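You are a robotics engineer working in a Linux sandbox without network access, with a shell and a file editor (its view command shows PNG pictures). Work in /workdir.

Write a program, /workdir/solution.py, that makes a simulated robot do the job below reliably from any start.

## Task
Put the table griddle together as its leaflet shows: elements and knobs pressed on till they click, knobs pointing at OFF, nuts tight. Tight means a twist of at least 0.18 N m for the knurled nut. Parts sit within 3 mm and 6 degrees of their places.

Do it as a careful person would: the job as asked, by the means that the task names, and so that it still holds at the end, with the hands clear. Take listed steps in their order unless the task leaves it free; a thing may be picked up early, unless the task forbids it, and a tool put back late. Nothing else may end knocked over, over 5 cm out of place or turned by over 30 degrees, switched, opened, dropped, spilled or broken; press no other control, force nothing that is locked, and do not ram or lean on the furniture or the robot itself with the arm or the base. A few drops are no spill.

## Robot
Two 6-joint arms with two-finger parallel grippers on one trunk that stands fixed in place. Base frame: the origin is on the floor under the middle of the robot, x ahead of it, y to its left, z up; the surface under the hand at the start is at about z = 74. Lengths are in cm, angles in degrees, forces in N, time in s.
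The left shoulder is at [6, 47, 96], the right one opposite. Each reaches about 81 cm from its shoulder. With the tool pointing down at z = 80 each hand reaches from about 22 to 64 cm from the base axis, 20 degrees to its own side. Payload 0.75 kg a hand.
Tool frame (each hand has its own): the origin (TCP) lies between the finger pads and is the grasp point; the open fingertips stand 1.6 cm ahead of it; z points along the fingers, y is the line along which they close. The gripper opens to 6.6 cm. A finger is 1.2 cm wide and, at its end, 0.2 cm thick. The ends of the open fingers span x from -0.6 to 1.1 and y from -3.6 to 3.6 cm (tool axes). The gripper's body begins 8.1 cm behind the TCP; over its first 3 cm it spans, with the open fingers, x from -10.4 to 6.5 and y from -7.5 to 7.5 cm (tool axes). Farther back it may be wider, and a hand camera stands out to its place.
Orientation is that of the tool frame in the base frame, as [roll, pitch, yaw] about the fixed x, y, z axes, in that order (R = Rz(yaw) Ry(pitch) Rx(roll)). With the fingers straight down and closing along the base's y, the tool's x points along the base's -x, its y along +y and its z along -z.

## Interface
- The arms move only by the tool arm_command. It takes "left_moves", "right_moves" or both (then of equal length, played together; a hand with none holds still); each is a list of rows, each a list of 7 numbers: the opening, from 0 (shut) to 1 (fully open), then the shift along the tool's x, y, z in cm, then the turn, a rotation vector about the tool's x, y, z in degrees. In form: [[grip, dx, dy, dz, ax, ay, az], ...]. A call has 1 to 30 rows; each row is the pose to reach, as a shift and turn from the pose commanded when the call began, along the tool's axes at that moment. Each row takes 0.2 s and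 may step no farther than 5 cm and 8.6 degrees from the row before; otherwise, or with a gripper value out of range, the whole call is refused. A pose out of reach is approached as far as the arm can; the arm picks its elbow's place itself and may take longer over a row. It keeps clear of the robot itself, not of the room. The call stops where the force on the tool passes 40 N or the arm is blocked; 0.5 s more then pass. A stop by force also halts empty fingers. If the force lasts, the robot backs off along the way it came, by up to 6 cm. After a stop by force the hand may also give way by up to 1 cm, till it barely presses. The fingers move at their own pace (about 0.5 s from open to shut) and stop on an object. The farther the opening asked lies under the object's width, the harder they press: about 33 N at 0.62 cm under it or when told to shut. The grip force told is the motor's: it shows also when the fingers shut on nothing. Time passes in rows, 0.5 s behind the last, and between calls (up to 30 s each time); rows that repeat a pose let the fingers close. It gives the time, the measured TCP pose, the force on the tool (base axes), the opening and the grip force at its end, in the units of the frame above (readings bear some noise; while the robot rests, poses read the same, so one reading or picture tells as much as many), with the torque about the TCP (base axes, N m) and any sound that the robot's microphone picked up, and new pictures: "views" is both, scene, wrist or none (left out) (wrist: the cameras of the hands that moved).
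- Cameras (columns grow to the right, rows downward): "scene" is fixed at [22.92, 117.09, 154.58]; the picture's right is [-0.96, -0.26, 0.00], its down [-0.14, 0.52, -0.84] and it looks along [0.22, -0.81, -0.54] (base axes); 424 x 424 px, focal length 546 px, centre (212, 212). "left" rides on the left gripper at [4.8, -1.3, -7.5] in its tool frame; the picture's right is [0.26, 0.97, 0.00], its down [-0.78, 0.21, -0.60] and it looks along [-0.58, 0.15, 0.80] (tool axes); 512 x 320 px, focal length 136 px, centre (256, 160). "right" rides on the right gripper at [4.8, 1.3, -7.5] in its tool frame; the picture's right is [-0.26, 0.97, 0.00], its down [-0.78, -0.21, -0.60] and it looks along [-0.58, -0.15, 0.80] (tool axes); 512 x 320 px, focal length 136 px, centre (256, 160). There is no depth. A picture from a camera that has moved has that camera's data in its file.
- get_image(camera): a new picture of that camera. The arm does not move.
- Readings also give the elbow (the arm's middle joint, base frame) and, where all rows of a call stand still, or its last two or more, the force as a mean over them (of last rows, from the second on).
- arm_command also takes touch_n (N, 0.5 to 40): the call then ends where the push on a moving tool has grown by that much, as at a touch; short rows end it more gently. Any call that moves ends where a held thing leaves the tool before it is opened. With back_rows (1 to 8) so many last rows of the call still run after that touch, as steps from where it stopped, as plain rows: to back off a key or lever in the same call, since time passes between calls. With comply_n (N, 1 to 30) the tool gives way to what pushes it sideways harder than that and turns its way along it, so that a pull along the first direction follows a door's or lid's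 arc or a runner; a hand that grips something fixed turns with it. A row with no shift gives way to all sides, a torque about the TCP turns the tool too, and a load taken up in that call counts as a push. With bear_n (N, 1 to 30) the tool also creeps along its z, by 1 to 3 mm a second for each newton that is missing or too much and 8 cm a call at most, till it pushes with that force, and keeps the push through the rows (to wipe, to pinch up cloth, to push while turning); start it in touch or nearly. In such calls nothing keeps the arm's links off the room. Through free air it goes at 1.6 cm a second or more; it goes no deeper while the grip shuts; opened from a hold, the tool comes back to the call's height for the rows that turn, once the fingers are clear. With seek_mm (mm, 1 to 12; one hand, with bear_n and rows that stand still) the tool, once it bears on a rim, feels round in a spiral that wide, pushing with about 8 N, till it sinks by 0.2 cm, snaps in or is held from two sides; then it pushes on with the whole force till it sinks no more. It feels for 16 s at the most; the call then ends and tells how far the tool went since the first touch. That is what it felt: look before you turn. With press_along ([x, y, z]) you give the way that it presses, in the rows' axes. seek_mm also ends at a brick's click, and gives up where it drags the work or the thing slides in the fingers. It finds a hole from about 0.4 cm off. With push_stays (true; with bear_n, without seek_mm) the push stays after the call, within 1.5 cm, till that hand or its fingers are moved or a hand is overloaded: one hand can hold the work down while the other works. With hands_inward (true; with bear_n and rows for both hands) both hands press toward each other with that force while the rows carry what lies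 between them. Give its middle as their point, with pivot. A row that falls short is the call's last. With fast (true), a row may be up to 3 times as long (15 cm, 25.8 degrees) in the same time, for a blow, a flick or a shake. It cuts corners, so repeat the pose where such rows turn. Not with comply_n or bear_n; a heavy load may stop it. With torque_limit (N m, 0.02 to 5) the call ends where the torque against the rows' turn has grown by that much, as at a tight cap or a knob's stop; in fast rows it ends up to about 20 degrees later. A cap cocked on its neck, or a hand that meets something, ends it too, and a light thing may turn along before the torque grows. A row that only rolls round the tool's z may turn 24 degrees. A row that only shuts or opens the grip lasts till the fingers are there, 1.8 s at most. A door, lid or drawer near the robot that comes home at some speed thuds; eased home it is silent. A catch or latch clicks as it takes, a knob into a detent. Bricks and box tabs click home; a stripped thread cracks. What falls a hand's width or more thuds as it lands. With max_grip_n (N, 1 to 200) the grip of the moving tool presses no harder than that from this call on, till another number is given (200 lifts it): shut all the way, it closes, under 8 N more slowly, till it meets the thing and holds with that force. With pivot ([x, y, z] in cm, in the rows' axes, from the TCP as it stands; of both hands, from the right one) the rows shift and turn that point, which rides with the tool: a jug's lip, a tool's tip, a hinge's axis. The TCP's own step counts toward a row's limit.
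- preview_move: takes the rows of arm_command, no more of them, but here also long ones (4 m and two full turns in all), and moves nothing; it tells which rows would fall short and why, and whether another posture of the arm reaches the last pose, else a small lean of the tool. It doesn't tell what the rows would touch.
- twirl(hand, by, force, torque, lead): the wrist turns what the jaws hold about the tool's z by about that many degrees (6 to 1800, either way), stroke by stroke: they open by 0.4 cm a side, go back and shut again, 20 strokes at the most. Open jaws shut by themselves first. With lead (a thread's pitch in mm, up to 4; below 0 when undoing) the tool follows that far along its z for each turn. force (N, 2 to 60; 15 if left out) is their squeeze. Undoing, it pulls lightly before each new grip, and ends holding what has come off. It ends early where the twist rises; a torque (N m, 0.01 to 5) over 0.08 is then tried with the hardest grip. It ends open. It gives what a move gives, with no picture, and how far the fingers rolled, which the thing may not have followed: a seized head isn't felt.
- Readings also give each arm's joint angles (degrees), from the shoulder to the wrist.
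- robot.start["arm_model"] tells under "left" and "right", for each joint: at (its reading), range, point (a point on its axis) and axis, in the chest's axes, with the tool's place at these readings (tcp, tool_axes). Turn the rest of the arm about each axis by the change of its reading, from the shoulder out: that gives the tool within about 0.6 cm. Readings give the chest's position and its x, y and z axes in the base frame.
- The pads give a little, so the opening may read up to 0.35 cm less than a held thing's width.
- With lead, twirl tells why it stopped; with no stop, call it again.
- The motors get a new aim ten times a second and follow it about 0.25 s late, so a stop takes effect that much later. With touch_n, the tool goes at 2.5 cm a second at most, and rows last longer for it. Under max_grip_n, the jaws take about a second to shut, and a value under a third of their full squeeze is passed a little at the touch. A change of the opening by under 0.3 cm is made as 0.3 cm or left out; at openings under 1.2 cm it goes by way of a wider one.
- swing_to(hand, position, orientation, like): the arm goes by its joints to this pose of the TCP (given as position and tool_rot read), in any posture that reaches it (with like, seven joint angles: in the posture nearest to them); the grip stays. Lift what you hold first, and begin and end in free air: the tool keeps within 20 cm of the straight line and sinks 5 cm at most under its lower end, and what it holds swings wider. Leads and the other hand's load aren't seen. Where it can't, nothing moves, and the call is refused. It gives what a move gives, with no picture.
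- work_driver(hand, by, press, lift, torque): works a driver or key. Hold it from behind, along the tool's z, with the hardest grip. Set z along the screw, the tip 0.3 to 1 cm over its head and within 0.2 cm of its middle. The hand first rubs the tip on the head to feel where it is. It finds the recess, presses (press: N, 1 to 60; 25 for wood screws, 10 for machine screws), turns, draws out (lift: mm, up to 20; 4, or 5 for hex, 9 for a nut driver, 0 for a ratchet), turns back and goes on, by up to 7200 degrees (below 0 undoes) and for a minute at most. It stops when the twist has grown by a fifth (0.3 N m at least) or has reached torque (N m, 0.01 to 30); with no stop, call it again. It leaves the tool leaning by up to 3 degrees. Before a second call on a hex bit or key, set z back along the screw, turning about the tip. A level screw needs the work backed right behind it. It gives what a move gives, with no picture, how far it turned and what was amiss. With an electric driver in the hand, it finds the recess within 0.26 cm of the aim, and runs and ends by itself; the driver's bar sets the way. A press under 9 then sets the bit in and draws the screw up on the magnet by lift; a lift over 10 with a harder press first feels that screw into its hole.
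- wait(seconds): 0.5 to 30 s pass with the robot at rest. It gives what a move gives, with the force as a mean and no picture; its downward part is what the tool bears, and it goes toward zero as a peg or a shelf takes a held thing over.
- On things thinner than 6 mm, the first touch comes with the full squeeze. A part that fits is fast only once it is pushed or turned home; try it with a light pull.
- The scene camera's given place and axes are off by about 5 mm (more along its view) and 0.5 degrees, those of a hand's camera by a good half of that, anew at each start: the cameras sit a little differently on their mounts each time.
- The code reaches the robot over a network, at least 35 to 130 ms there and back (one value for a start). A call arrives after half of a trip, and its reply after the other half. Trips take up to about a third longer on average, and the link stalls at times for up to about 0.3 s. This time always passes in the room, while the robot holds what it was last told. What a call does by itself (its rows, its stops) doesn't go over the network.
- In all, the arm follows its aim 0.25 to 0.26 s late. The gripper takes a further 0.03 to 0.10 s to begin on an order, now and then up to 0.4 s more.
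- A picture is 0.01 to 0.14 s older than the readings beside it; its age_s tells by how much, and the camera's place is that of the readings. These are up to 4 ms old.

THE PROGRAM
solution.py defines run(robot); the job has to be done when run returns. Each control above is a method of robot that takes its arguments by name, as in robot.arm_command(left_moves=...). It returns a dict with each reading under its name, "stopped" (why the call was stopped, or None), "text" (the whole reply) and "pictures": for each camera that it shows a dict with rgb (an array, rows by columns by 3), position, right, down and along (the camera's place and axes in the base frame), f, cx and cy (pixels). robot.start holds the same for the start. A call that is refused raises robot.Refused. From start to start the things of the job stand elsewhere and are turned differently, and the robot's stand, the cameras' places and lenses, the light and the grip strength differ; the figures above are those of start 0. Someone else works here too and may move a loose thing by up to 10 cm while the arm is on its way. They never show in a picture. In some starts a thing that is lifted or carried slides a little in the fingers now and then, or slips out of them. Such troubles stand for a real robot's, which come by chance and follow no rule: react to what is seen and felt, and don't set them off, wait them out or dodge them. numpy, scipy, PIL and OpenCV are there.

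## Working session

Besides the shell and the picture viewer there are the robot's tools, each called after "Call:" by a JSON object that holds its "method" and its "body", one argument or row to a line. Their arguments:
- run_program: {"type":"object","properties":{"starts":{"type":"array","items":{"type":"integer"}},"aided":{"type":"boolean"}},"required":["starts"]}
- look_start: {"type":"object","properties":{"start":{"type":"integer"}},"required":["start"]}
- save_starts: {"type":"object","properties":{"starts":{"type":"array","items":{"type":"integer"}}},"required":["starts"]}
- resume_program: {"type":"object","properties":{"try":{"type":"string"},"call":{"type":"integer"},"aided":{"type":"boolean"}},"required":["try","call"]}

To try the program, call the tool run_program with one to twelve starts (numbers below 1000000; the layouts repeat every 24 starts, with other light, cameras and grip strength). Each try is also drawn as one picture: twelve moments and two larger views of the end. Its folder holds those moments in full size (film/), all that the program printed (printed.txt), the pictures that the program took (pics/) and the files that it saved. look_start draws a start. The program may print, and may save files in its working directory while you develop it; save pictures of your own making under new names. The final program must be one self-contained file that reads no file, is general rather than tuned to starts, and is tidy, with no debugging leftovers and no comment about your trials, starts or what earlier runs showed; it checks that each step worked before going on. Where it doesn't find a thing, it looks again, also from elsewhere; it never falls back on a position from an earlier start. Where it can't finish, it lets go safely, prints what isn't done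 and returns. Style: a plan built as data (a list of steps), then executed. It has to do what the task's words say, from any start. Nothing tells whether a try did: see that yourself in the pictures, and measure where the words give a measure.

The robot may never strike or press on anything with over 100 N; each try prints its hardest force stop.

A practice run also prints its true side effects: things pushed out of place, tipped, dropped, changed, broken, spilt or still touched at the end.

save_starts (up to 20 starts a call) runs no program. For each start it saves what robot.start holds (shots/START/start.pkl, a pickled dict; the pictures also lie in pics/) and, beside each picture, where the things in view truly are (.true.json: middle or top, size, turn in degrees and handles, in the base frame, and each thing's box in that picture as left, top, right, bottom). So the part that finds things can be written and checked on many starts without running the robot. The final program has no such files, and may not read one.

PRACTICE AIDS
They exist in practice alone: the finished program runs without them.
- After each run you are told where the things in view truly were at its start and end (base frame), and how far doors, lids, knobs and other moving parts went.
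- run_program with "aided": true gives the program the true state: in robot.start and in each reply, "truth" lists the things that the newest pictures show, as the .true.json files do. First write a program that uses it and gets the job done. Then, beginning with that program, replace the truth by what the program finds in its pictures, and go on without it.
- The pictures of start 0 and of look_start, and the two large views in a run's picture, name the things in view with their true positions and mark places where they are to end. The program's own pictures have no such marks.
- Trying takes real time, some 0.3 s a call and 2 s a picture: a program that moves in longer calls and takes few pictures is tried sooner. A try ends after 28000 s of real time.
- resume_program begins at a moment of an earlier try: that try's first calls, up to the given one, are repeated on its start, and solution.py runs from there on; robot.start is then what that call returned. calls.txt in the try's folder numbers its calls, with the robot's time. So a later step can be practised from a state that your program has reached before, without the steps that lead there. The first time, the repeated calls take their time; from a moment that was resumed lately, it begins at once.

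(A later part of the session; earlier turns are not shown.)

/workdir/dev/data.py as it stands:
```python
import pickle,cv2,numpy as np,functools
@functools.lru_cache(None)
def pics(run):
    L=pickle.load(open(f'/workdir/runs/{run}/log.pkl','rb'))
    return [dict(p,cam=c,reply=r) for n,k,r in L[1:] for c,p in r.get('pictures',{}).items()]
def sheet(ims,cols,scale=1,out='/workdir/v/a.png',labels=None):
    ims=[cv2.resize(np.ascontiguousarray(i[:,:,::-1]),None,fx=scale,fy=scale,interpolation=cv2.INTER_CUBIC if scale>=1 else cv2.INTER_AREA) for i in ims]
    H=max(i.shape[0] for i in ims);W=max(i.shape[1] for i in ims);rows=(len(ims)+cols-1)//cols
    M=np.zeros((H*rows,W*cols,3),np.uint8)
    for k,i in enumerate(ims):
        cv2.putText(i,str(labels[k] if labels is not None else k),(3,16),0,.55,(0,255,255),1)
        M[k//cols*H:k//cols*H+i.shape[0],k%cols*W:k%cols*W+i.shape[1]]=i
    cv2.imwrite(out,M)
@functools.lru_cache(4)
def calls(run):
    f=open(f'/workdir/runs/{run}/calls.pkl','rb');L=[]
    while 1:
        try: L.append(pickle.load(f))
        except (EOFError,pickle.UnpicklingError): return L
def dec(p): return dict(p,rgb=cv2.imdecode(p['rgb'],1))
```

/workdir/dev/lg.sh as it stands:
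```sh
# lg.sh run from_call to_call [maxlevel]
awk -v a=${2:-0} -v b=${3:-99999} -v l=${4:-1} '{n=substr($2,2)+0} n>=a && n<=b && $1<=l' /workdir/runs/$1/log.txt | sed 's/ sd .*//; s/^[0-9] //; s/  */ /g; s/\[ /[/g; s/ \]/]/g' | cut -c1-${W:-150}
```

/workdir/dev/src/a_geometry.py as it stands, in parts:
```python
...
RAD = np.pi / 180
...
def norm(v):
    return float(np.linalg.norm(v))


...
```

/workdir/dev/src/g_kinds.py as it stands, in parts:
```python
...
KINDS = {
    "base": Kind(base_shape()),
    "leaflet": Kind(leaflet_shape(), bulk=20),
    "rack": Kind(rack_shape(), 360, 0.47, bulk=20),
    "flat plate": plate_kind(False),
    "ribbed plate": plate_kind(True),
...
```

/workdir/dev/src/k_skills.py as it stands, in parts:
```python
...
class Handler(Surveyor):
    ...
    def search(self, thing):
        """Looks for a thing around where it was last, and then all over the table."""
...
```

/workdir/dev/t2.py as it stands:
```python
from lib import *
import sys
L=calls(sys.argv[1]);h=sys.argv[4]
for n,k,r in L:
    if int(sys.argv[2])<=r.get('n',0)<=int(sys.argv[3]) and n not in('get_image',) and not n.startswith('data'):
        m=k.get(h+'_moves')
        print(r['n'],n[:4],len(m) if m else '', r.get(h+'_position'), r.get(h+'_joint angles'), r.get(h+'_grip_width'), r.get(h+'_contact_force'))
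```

View /workdir/v/a.png

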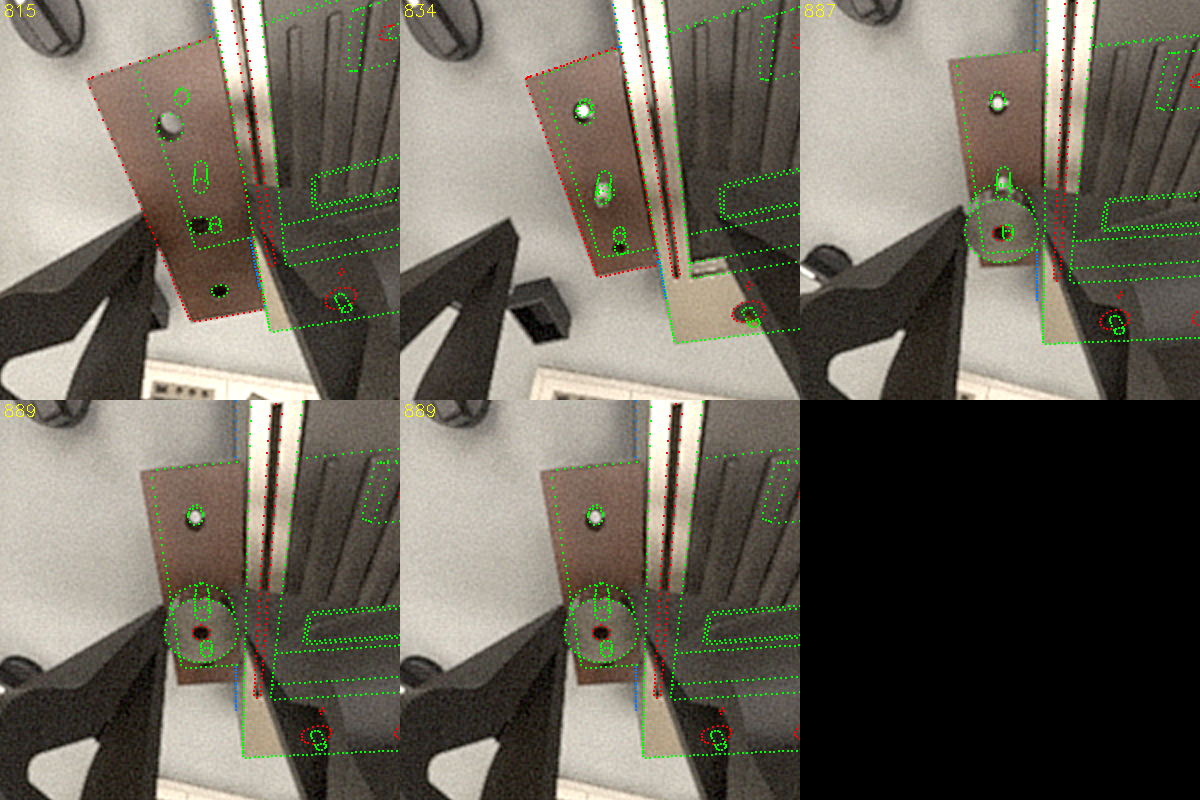

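```bash
cd /workdir/dev; cat > checks.py <<'E'
from lib import *
import re,sys
rows={}
for f in sorted(sum([glob.glob(f'/workdir/runs/{a}_*/log.txt') for a in sys.argv[1:]],[])):
    prev=None
    for l in open(f):
        m=re.search(r'\[(\d+) .*CHECK (.*) seated (\S+) astray (\S+) share (\S+) \[(.*?)\] \[(.*?)\] (\w+)',l)
        if m:
            n=int(m[1]);name=m[2];d=np.array(m[6].split(),float);r=np.array(m[7].split(),float)
            k=KINDS[name];P=k.shape.samples[:,:3];P=P-P.mean(0)
            if not k.period:r[2]=0
            D=(d+np.cross(r*RAD,P))*(1,1,0.6)
            first=prev is None or n-prev>4
            prev=n
            rows.setdefault(name,[]).append((np.linalg.norm(D,axis=1).max(),float(m[3]),float(m[4])-float(m[3]),f.split('/')[3].replace('_start','.'),n,first))
for name,R in rows.items():
    R.sort()
    lo=[r for r in R if r[0]<0.22]
    print(name,len(R),'low',len(lo),'gain max',round(max([r[2] for r in lo],default=0),2),'q min',min([r[1] for r in lo],default=0))
    print('   ',' '.join(f"{r[0]:.2f}/{r[1]:.2f}/{r[2]:+.2f}({r[3]}:{r[4]}{'' if r[5] else '+'})" for r in R if r[0]>=0.22 and (r[5] or r[0]<0.5)))
E
python checks.py 025 026 027 028 029; sed -n 1,66p src/c_parts.py
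```

```text
ceramic rest 35 low 22 gain max 0.03 q min 0.78
    0.23/0.85/+0.02(029.50:286+) 0.25/0.76/+0.03(029.51:257) 0.25/0.81/+0.04(026.46:256) 0.27/0.84/+0.02(026.44:229) 0.30/0.80/-0.01(028.46:255) 0.31/0.83/+0.05(029.50:325) 0.32/0.82/+0.05(025.43:290) 0.34/0.80/+0.03(028.46:220) 0.38/0.78/+0.07(026.46:220) 0.40/0.85/+0.02(028.47:232) 0.40/0.78/+0.06(029.50:284) 0.55/0.82/+0.00(025.40:222) 1.61/0.74/-0.14(028.45:265)
heating element 31 low 31 gain max 0.02 q min 0.64
    
ribbed plate 19 low 7 gain max 0.06 q min 0.6
    0.25/0.64/+0.06(026.46:319) 0.26/0.66/+0.04(025.26:360) 0.35/0.64/+0.10(027.47:381) 0.37/0.62/+0.03(028.44:321) 0.39/0.66/+0.06(027.46:315) 0.40/0.67/+0.02(028.47:334+) 0.42/0.66/+0.08(028.46:320) 0.44/0.46/+0.20(029.49:377) 0.44/0.65/+0.07(025.40:325) 0.56/0.67/+0.04(028.47:332) 0.76/0.64/+0.06(026.47:338)
flat plate 29 low 10 gain max 0.27 q min 0.48
    0.27/0.65/+0.10(026.47:362+) 0.28/0.67/+0.11(028.44:343+) 0.30/0.72/+0.01(025.26:378) 0.33/0.80/+0.03(028.47:354+) 0.35/0.55/+0.25(026.47:360) 0.39/0.75/+0.04(026.44:339+) 0.46/0.73/+0.04(026.44:362) 0.46/0.53/+0.19(029.50:425) 0.48/0.55/+0.15(028.44:341+) 0.48/0.73/+0.06(026.46:337) 0.48/0.63/+0.08(026.44:337+) 0.49/0.69/+0.04(028.46:341) 0.49/0.71/+0.08(027.46:336) 0.56/0.68/+0.12(028.45:348) 0.60/0.59/+0.07(028.47:352) 0.70/0.67/+0.04(025.40:346) 0.71/0.69/+0.08(028.44:339) 1.14/0.56/+0.08(026.44:333)
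lock pin 39 low 18 gain max 0.1 q min 0.57
    0.22/0.61/+0.09(026.46:381) 0.25/0.84/+0.00(026.46:361) 0.25/0.64/+0.07(027.47:446+) 0.25/0.59/+0.04(029.50:467) 0.26/0.65/-0.04(026.47:402) 0.27/0.51/-0.03(029.49:722) 0.28/0.80/+0.01(028.45:370) 0.29/0.80/-0.02(027.47:419) 0.29/0.55/+0.07(027.47:442) 0.31/0.56/+0.06(028.44:364) 0.31/0.75/+0.04(027.47:444+) 0.32/0.74/+0.01(026.47:381) 0.33/0.75/+0.04(028.46:368+) 0.33/0.77/+0.01(025.40:389+) 0.34/0.79/+0.06(028.46:366) 0.41/0.57/+0.11(029.51:421) 0.48/0.52/+0.10(025.40:387) 0.49/0.86/-0.07(028.44:368+) 0.50/0.60/+0.04(027.46:377) 0.56/0.49/+0.13(026.44:385)
side handle 29 low 17 gain max 0.04 q min 0.68
    0.26/0.72/+0.04(027.47:468) 0.30/0.83/-0.03(028.45:449) 0.32/0.70/+0.05(025.26:473) 0.33/0.68/-0.02(026.47:422) 0.33/0.65/+0.03(028.44:411) 0.34/0.62/+0.06(029.50:488) 0.37/0.72/+0.01(029.51:482) 0.39/0.69/+0.05(029.50:535) 0.39/0.71/+0.05(027.47:505) 0.55/0.69/+0.02(029.49:834) 0.57/0.78/-0.12(025.40:410)
knurled nut 16 low 13 gain max 0.03 q min 0.75
    0.30/0.66/+0.02(029.50:613+) 0.32/0.83/+0.00(028.45:528) 0.73/0.53/+0.18(029.50:610)
short guard 16 low 6 gain max 0.02 q min 0.77
    0.26/0.87/+0.02(029.51:879) 0.27/0.83/+0.03(028.45:636) 0.29/0.61/+0.01(028.44:701) 0.40/0.83/+0.07(027.47:704) 0.49/0.86/+0.05(029.50:743) 0.75/0.51/+0.20(028.44:641) 1.32/0.76/-0.25(028.44:677)
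long guard 5 low 1 gain max 0.0 q min 0.53
    0.36/0.68/+0.00(029.51:900) 1.02/0.48/+0.02(028.45:677) 1.10/0.62/-0.05(028.46:677) 1.15/0.51/-0.04(029.50:789)
grease cup 95 low 3 gain max 0.03 q min 0.54
    0.32/0.69/+0.10(028.46:908) 0.38/0.37/+0.02(028.44:742) 0.41/0.58/+0.10(028.46:880+) 0.42/0.53/+0.05(028.44:806+) 0.44/0.47/+0.21(028.45:837) 0.44/0.36/+0.37(028.46:964) 0.45/0.56/+0.28(028.46:787+) 0.45/0.56/+0.25(028.46:698+) 0.45/0.50/+0.21(028.45:753) 0.45/0.47/+0.27(028.45:925) 0.46/0.52/+0.33(028.46:942+) 0.46/0.56/+0.29(028.46:970+) 0.47/0.56/+0.09(028.46:882+) 0.47/0.49/+0.39(028.46:702+) 0.47/0.53/+0.35(028.46:854+) 0.47/0.45/+0.38(028.46:700+) 0.47/0.54/+0.33(028.46:940+) 0.48/0.51/+0.38(028.46:938+) 0.48/0.62/+0.10(028.45:806) 0.48/0.59/+0.28(028.46:815+) 0.48/0.52/+0.37(028.46:726+) 0.50/0.51/+0.38(028.46:730+) 0.50/0.50/+0.36(028.46:914+) 0.50/0.45/+0.37(028.46:852+) 0.51/0.43/+0.34(028.46:696) 0.51/0.46/+0.33(028.45:723) 0.51/0.59/+0.22(028.44:772) 0.52/0.53/+0.30(028.46:724) 0.52/0.40/+0.38(028.46:809) 0.52/0.53/+0.36(028.45:953) 0.52/0.52/+0.28(028.45:897) 0.53/0.52/+0.23(028.46:752) 0.53/0.48/+0.36(028.46:936) 0.53/0.48/+0.28(028.46:781) 0.55/0.55/+0.20(028.45:866) 0.55/0.59/+0.20(028.45:695) 0.60/0.55/+0.20(028.46:848) 0.61/0.48/+0.16(028.44:802) 0.78/0.43/+0.36(028.46:878) 0.82/0.53/+0.18(029.50:816)
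knob 9 low 9 gain max 0.02 q min 0.66
    
# --------------------------------------------------------------------------------------
# The griddle's parts. Each has its origin under its middle; the base's y runs to its rear.
# --------------------------------------------------------------------------------------

TABLE = 74.0
DECK, LEDGE, WELL, BRACKET, GROOVE, SOCKET, FLOOR = 5.8, 5.2, 4.4, 4.4, 4.4, 3.4, 2.25
BAY, MIDDLE, STUD = 6.305, 2.05, 16.0
SPINDLES = ((2.1, -7.55), (-3.7, -7.55), (-9.5, -7.55))


def base_shape():
    shape = Shape(step=0.3)
    shape.rect(-14.1, 14.1, -9.85, 9.85, DECK)
    shape.rect(-14.1, 14.1, -9.85, 9.85, 1.6, BRIGHT)
    shape.rect(-12.6, 12.6, -4.255, 8.35, DECK)
    shape.rect(-12.6, 12.6, -3.65, 6.745, FLOOR, weight=0.5)
    shape.rect(-12.58, 12.58, 8.93, 9.28, DECK, DARK)
    shape.rect(7.31, 12.67, -8.845, -5.245, DECK)
    shape.rect(7.31, 12.67, -8.845, -5.245, WELL, weight=0.5)
    for solid in ((-14.1, 14.1, -9.85, 9.85, 1.6, FLOOR), (-14.1, 14.1, -9.85, -4.255, 1.6, WELL),
                  (-14.1, 7.31, -9.85, -4.255, 1.6, DECK), (6, 14.1, -9.85, -8.845, 1.6, DECK),
                  (6, 14.1, -5.245, -4.255, 1.6, DECK), (12.67, 14.1, -9.85, -4.255, 1.6, DECK),
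                  (-14.1, 14.1, 8.35, 9.85, 1.6, DECK), (-14.1, 14.1, 6.745, 9.85, 1.6, LEDGE),
                  (-14.1, 14.1, -4.8, -3.65, 1.6, LEDGE), (-0.107, 0.107, -4.255, 8.35, 1.6, 5.74)):
        shape.solid(*solid)
    for y in (-3.65, 6.745):
        shape.line((-12.6, y, LEDGE), (12.6, y, LEDGE))
    for side in (-1, 1):
        bay = side * BAY
        shape.solid(side * 12.6, side * 14.1, -5.0, 9.85, 1.6, DECK)
        shape.line((side * 0.107, -4.255, 5.74), (side * 0.107, 8.35, 5.74))
        shape.rect(*sorted((side * 13.17, side * 13.54)), -4.02, 8.12, DECK, DARK)
        shape.rect(bay - 3.65, bay + 3.65, -2.5, -0.68, 2.8, weight=0.3)
        shape.rect(bay - 3.83, bay + 3.83, -2.69, -0.49, 2.8, weight=0.3)
        shape.box(bay - 1.88, bay + 1.88, 4.06, 6.23, FLOOR, SOCKET)
        shape.rect(bay - 0.35, bay + 0.35, 7.2, 7.9, LEDGE, DARK, 2)
        for end in (-1, 1):
            shape.cylinder(bay + end * 0.9, 5.155, 0.23, SOCKET, 4.05, DARK, 0.6, 1)
            shape.cylinder(side * STUD, MIDDLE + end * 3.2, 0.29, BRACKET, 5.1, weight=0.5)
        shape.cylinder(side * STUD, MIDDLE, 0.3, BRACKET, 6.9, weight=0.5)
        shape.solid(side * 14.1, side * 17.55, -2.7, 6.8, 4.1, BRACKET)
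        shape.line((side * 17.55, -2.7, BRACKET), (side * 17.55, 6.8, BRACKET))
        for y in (-2.7, 6.8):
            shape.line((side * 14.1, y, BRACKET), (side * 17.55, y, BRACKET))
    for x, y in SPINDLES:
        shape.ring(x, y, 5.9, 0.915, DARK, 2)
        shape.rect(x - 0.13, x + 0.13, -5.7, -5.2, DECK, DARK)
        shape.cylinder(x, y, 0.3, DECK, 6.78, weight=0.5)
    return shape


def slab_shape(x, y, height, tone=EITHER, holes=(), hole_tone=EITHER, step=0.25):
    shape = Shape(tone, step)
    shape.box(-x, x, -y, y, 0, height, foot=1 if tone else 0.5)
    for hole in holes:
        shape.ring(0, hole, height, 0.345, hole_tone, 1.5)
    return shape


def plate_shape(ribbed):
    shape = slab_shape(6.145, 6.225, 0.58, DARK, (5.52,), step=0.3)
    shape.box(-1.68, 1.68, -5.98, -5.4, 0.58, 2.6)
    for x in np.arange(-4, 5) * 1.263 if ribbed else ():
        shape.tube((x, -4.2, 0.66), (x, 4.2, 0.66), 0.08, weight=0.1)
    return shape
```

```bash
cd /workdir/dev; W=230 sh lg.sh 029_start51 0 99999 3 | awk '/== step 22/{p=1} p' | grep -v "measure\|roll call" | head -40; W=200 sh lg.sh 029_start50 0 99999 3 | awk '/== step 22/{p=1} p' | grep -v "measure\|roll call" | head -16;  W=200 sh lg.sh 029_start50 0 99999 0 | grep -B3 -A3 "left the tool" | head -20
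```

```text
[1006 1922s] == step 22 cpu 106.09
[1006 1922s] hold left 3.43 [14.4 10.15 4.35] 0.0
[1006 1922s] hold right 0.05 [-14.4 10.15 4.35] 0.0
[1010 1933s] approach [-0. 0.01 0.08 0.09 0.1 0.09] lag [-0.13 0.24 0.34 -0.12 -0.2 -0.02] F [0.8 -0.8 2.4]
[1011 1937s] approach [0.08 -0.1 0.08 -0.1 0.02 -0.06] lag [0.06 0.21 0.55 -0.12 -0.17 -0.02] F [0.9 0.4 2.]
[1013 1940s] approach [-0.17 0.07 0.01 0.06 -0. 0.02] lag [-0.23 0.19 -0. -0.06 0.15 -0.14] F [0.9 -0.3 2.4]
[1014 1944s] approach [0.01 0.14 0.14 0.04 -0.17 0.1] lag [-0.07 0.23 0.3 0.18 -0.04 -0.22] F [-0.8 -0.4 1.7]
[1016 1948s] slide 17 [0.83 0.26 -0.14 8.86 1.56 -13.1 1.3 -2.7] [-0.37 -0.1 -0.24 8.99 0.37 -14.8 -3.7 4.1]
[1017 1949s] slide 16 [1.42 0.52 -0.35 10.36 2.02 -18.6 4.8 0.5] [-0.48 -0.12 -0.44 8.33 0.2 -12.8 -3.6 -3.5]
[1024 1963s] base moved [39.87 -8.53 74.08] 119.38 [2.69 14.85 0.08 0.11 -0.2 29.44]
[1024 1963s] hold left 1.53 [14.4 10.15 4.35] 0.0
[1024 1963s] hold right 0.05 [-14.4 10.15 4.35] 0.0
[1027 1970s] approach [0.07 -0.11 0.28 -0.17 0.11 -0.08] lag [-0.16 0.31 0.75 0.02 -0.45 -0.29] F [-0.1 -1.5 2.]
[1028 1974s] approach [0.06 -0.22 0.28 -0.37 -0.08 0.08] lag [0.12 0.4 0.79 -0.04 -0.27 0.17] F [-0.5 1.9 1.1]
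[1030 1977s] approach [-0.08 0.04 0.18 -0.11 0.02 0.3] lag [-0.25 0.36 0.25 0.15 -0.32 -0.03] F [1.4 0. 2.1]
[1031 1981s] approach [0.09 0.09 0.18 0.07 -0.1 -0.03] lag [0.1 0.35 0.46 0.07 -0.31 0.11] F [-1.2 -0.4 1.5]
[1033 1984s] slide 16 [0.8 0.4 -0.28 8.86 1.59 -12.2 -2.5 2.7] [-0.31 0.05 -0.1 8.99 0.33 -15.3 -5.2 -0.5]
[1034 1986s] slide 15 [1.38 0.56 -0.48 10.29 2.31 -17.4 -0.2 0.8] [-0.41 -0.01 -0.35 8.43 0.42 -14.3 -5.2 0.9]
[1035 1987s] slide 15 [0.72 0.26 -0.49 12.77 3.32 -18.9 5.6 1.5] [-0.77 -0.15 -0.52 7.69 0.4 -7.1 -3.6 0.3]
[1042 2001s] base moved [40.87 -8.29 74.04] 118.03 [2.94 13.85 0.04 0.21 -0.06 28.09]
[1042 2001s] hold left 0.5 [14.4 10.15 4.41] 6.0
[1042 2001s] hold right 0.05 [-14.4 10.15 4.35] 0.0
[1045 2008s] approach [0.03 -0.06 0.15 -0.17 0.08 -0.03] lag [-0.1 0.35 0.59 0.08 -0.26 -0.05] F [0.9 -0.3 2.3]
[1046 2013s] approach [0.03 -0.26 0.12 -0.22 0.08 0.11] lag [-0.04 0.12 1.17 0.16 -0.48 0.07] F [-0.1 -0.5 2.]
[1048 2015s] approach [-0.02 0.03 0.15 -0.04 0.02 0.28] lag [-0.13 0.41 0.39 0.1 -0.43 0.17] F [-0.4 0.1 0.2]
[1049 2020s] approach [0.01 0.12 0.07 -0.06 -0.05 0.15] lag [-0.06 0.31 0.51 0.2 -0.4 0.05] F [-0.9 -1.2 1.2]
[1051 2023s] slide 15 [0.97 0.3 -0.06 8.9 1.37 -13.3 0.6 2.4] [-0.28 0.01 -0.19 9. -0.21 -15. -4.4 3.4]
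[1052 2024s] slide 15 [0.89 0.34 -0.12 10.64 1.91 -15.2 -1.3 2.6] [-0.29 0.01 -0.18 8.49 -0.2 -14.4 -2.9 1.9]
[1053 2025s] slide 14 [1.31 0.35 -0.19 12.24 2.52 -19. 0.4 4.1] [-0.43 -0.06 -0.4 7.97 -0.18 -13.6 -4.5 2.1]
[1060 2040s] base moved [41.79 -7.97 74.16] 117.1 [3.25 12.93 0.16 0.49 -0.12 27.16]
[1060 2040s] == step 23 cpu 108.56
[1060 2040s] choose 2.25 [(2.5, 'right')]
[1060 2040s] pick pin block right [56.65 -38.16 74.] lean 24.0 skew 0 [15.12 35.23 102.48 -29.27 23.14 46.06]
[1064 2046s] approach [-0.13 0.09 -0.06 0.2 -0.1 0.11] lag [-0.15 0.47 -0.01 0.11 0.2 -0.08] F [0.5 -0.4 2.2]
[1066 2050s] approach [-0.11 0.14 -0.18 0.14 0.08 0.2] lag [0.01 0.28 0.15 -0.02 0.13 0.08] F [0.2 -0.2 1.2]
[1067 2053s] approach [0.01 0.18 -0.06 0.11 -0.21 0.] lag [-0.07 0.29 0.22 0.49 0.19 -0.64] F [-0.6 0.3 2.1]
[1068 2055s] gripped 2.74 of 2.76 [-0.02 0.14 -0.02 -0.23 -0.08 0.05]
[1070 2057s] set down pin block [28.61 -16.45 74.] 0.18
[1073 2065s] approach [-0.11 -0.08 -0.08 -0.29 0.2 -0.35] lag [-0.22 0.17 0.09 0.5 0.2 -0.66] F [1. 0.3 1.4]
[1074 2066s] land 0.1 0.16 [0.3 0.4 1.8]
[910 1740s] == step 22 cpu 116.34
[910 1740s] hold left 0.52 [-14.4 -10.15 4.47] 12.0
[910 1740s] hold right 0.13 [14.4 -10.15 4.41] 6.0
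[914 1752s] approach [-0.01 -0.04 0.14 -0.27 -0.43 -0.03] lag [0.08 0.7 -0.21 -0.41 0.23 0.08] F [-0.8 1.8 1.3]
[915 1757s] approach [0.04 -0.12 0.04 -0.07 -0.15 -0.05] lag [0.21 0.39 0.23 -0.1 -0.08 0.02] F [-0.6 0.5 1.4]
[917 1760s] approach [-0.1 -0.01 0.01 -0. 0.26 -0.08] lag [-0.11 0.13 -0.06 -0.45 -0.11 0.14] F [1.3 0.8 2.5]
[918 1764s] approach [0.14 0.14 0.07 0.28 -0.31 0.17] lag [-0.13 0.21 0.09 -0.13 0.19 0.21] F [1. -0.3 1.9]
[920 1767s] slide 14 [0.46 0.12 -0.46 8.73 2.2 -15.7 7.1 0.5] [0.23 -0.22 -0.35 8.72 2.21 -18.4 -12.9 9.8]
[921 1769s] slide 13 [0.48 0.17 -0.59 9.55 2.42 -13.7 5.6 0.7] [0.5 -0.25 -0.44 9.15 1.81 -19.4 -10.4 10.]
[922 1770s] slide 12 [-0.35 -0.15 -0.55 10.42 2.72 -15.9 5.1 0.6] [0.33 -0.51 -0.54 10.04 1.37 -17.3 -6.5 3.2]
[923 1771s] slide 11 [0.07 0.14 -0.67 9.79 2.44 -15.6 5.1 4.3] [0.7 -0.31 -0.54 10.63 0.45 -20.1 -8.4 -1.]
[924 1773s] slide 10 [-0.32 0.23 -0.77 9.92 2.69 -13.5 2.9 1.9] [-0.24 -0.07 -0.59 11.89 -0.11 -20. -10.9 6.2]
[925 1774s] slide 9 [-0.53 0.08 -0.81 9.34 3.11 -11.6 1.2 -0.9] [-0.36 -0.2 -0.59 11.47 -0.24 -13.6 -3.8 -2.1]
[926 1776s] slide 8 [0.14 0.26 -0.81 8.38 3.25 -15.3 3.5 3.8] [0.17 0.06 -0.59 10.81 -0.59 -23.1 -10.2 5.4]
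[927 1777s] slide 7 [-0.53 0.01 -0.84 8.63 3.72 -12.8 1.6 0.2] [-0.71 -0.01 -0.64 11.12 -0.49 -14.9 -5.6 -0.1]
[928 1778s] slide 6 [-0.24 0.05 -0.83 7.69 3.73 -12.7 1.6 0.8] [-0.35 -0. -0.62 9.84 -0.51 -16.8 -6.8 0.4]
[888 1701s] pick knob left [26.65 36.43 74.] lean 12.0 skew 0 [-22.36 15.9 137.62 -10.13 35.28 -13.69]
[910 1740s] CHECK knob seated 0.73 astray 0.73 share 0.89 [-0.01 -0.03 -0.11] [-0.1 0.05 0.54] True
[910 1740s] == step 22 cpu 116.34
[931 1783s] TROUBLE the arm stopped (stopped in row 4 (right hand): the held thing left the tool; the commanded pose is now the measured one)
[937 1795s] base moved [49.32 -1.27 73.91] -86.22 [1. -3.11 -0.09 0.26 -0.11 -0.16]
[954 1830s] base moved [51.85 -0.42 74.05] -86.79 [0.32 -0.53 0.05 -0.36 0.14 -0.73]
[954 1830s] == step 23 cpu 118.63
```

```bash
cd /workdir/dev; python t2.py 029_start51 1015 1019 left; python t2.py 029_start51 1032 1036 left; python t2.py 029_start51 1050 1054 left;  cat > t_a.py <<'E'
from lib import *
L=calls('029_start51')
for n,k,r in L:
    if r.get('n',0) in (1016,1017,1018,1033,1034,1035,1036,1051,1052,1053,1054) and n=='arm_command':
        print(r['n'],np.round(k['left_moves'][-1],1), r['stopped'])
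E
python t_a.py
```

```text
1015 arm_ 6 [23.87, -2.04, 79.41] [70.8, 44.0, 0.0, 74.1, -2.5, 60.3, 51.6] 2.97 [-3.3, 6.7, 0.1]
1016 arm_ 4 [24.19, -2.0, 79.55] [70.3, 43.9, 0.0, 73.9, -2.0, 60.4, 50.1] 2.92 [-13.1, 1.3, -2.7]
1017 arm_ 4 [24.76, -1.98, 79.76] [69.7, 43.9, 0.0, 73.5, -1.9, 60.7, 48.2] 2.9 [-18.6, 4.8, 0.5]
1018 arm_ 4 [24.95, -2.06, 79.89] [69.5, 44.0, 0.0, 73.1, -1.9, 60.8, 47.8] 2.97 [-0.3, -0.9, -0.5]
1019 arm_ 3 [24.93, -2.05, 79.88] [69.5, 43.9, 0.0, 73.1, -1.9, 60.8, 47.8] 2.97 [0.3, -1.9, 0.3]
1032 arm_ 6 [24.25, -1.73, 79.07] [70.3, 44.1, 0.0, 74.6, -2.4, 59.8, 50.3] 2.97 [-3.1, 6.7, 1.6]
1033 arm_ 4 [24.64, -1.81, 79.35] [69.9, 44.0, 0.0, 74.1, -2.3, 60.1, 49.0] 2.92 [-12.2, -2.5, 2.7]
1034 arm_ 4 [25.27, -1.68, 79.55] [69.1, 44.0, 0.0, 73.7, -2.1, 60.5, 46.3] 2.88 [-17.4, -0.2, 0.8]
1035 arm_ 4 [25.95, -1.38, 79.56] [68.3, 44.1, 0.0, 73.5, -1.9, 60.7, 46.0] 2.86 [-18.9, 5.6, 1.5]
1036 arm_ 4 [26.03, -1.47, 79.61] [68.2, 44.2, 0.0, 73.1, -1.9, 60.9, 45.8] 2.97 [-0.5, 0.8, 0.3]
1050 arm_ 6 [25.49, -0.95, 79.33] [70.3, 41.2, 0.0, 79.9, -7.9, 54.0, 52.3] 2.97 [-1.8, 5.9, 0.7]
1051 arm_ 4 [25.73, -0.96, 79.39] [69.9, 41.2, 0.0, 79.8, -7.4, 53.8, 50.9] 2.9 [-13.3, 0.6, 2.4]
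1052 arm_ 4 [25.81, -1.0, 79.45] [69.8, 41.2, 0.0, 79.8, -7.3, 53.8, 50.4] 2.88 [-15.2, -1.3, 2.6]
1053 arm_ 4 [26.62, -0.74, 79.52] [68.7, 41.2, 0.0, 79.6, -6.8, 53.9, 48.2] 2.9 [-19.0, 0.4, 4.1]
1054 arm_ 4 [27.02, -0.71, 79.62] [68.3, 41.3, 0.0, 79.2, -6.8, 54.0, 47.8] 2.97 [0.4, -1.2, 0.5]
1016 [ 0.5 -4.5  3.1 -1.1  0.5 -2.2 -2.1] None
1017 [ 0.5 -1.5  1.3  0.1 -0.3 -0.2  1. ] None
1018 [ 0.5 -0.9  1.   0.1 -0.3 -0.3 -1.1] stopped in row 4 (left hand): the arm was blocked (hand on something outside); the commanded pose is now the measured one
1033 [ 0.5 -4.2  3.1 -1.   0.5 -2.2 -1.5] None
1034 [ 0.5 -1.6  1.4  0.1 -0.4 -0.2  1.1] None
1035 [ 0.5 -0.9  1.   0.1 -0.3 -0.3 -1.1] None
1036 [ 0.5 -1.4  1.3  0.1 -0.3 -0.2  1.2] stopped in row 4 (left hand): the arm was blocked (hand on something outside); the commanded pose is now the measured one
1051 [ 0.5 -4.3  3.5 -0.5  0.  -2.  -1.7] None
1052 [ 0.5 -0.6  0.6  0.1 -0.2 -0.2 -0.7] None
1053 [ 0.5 -1.5  1.4  0.3 -0.3 -0.2  1.1] None
1054 [ 0.5 -0.8  0.9  0.1 -0.3 -0.3 -1. ] stopped in row 4 (left hand): the arm was blocked (hand on something outside); the commanded pose is now the measured one
```

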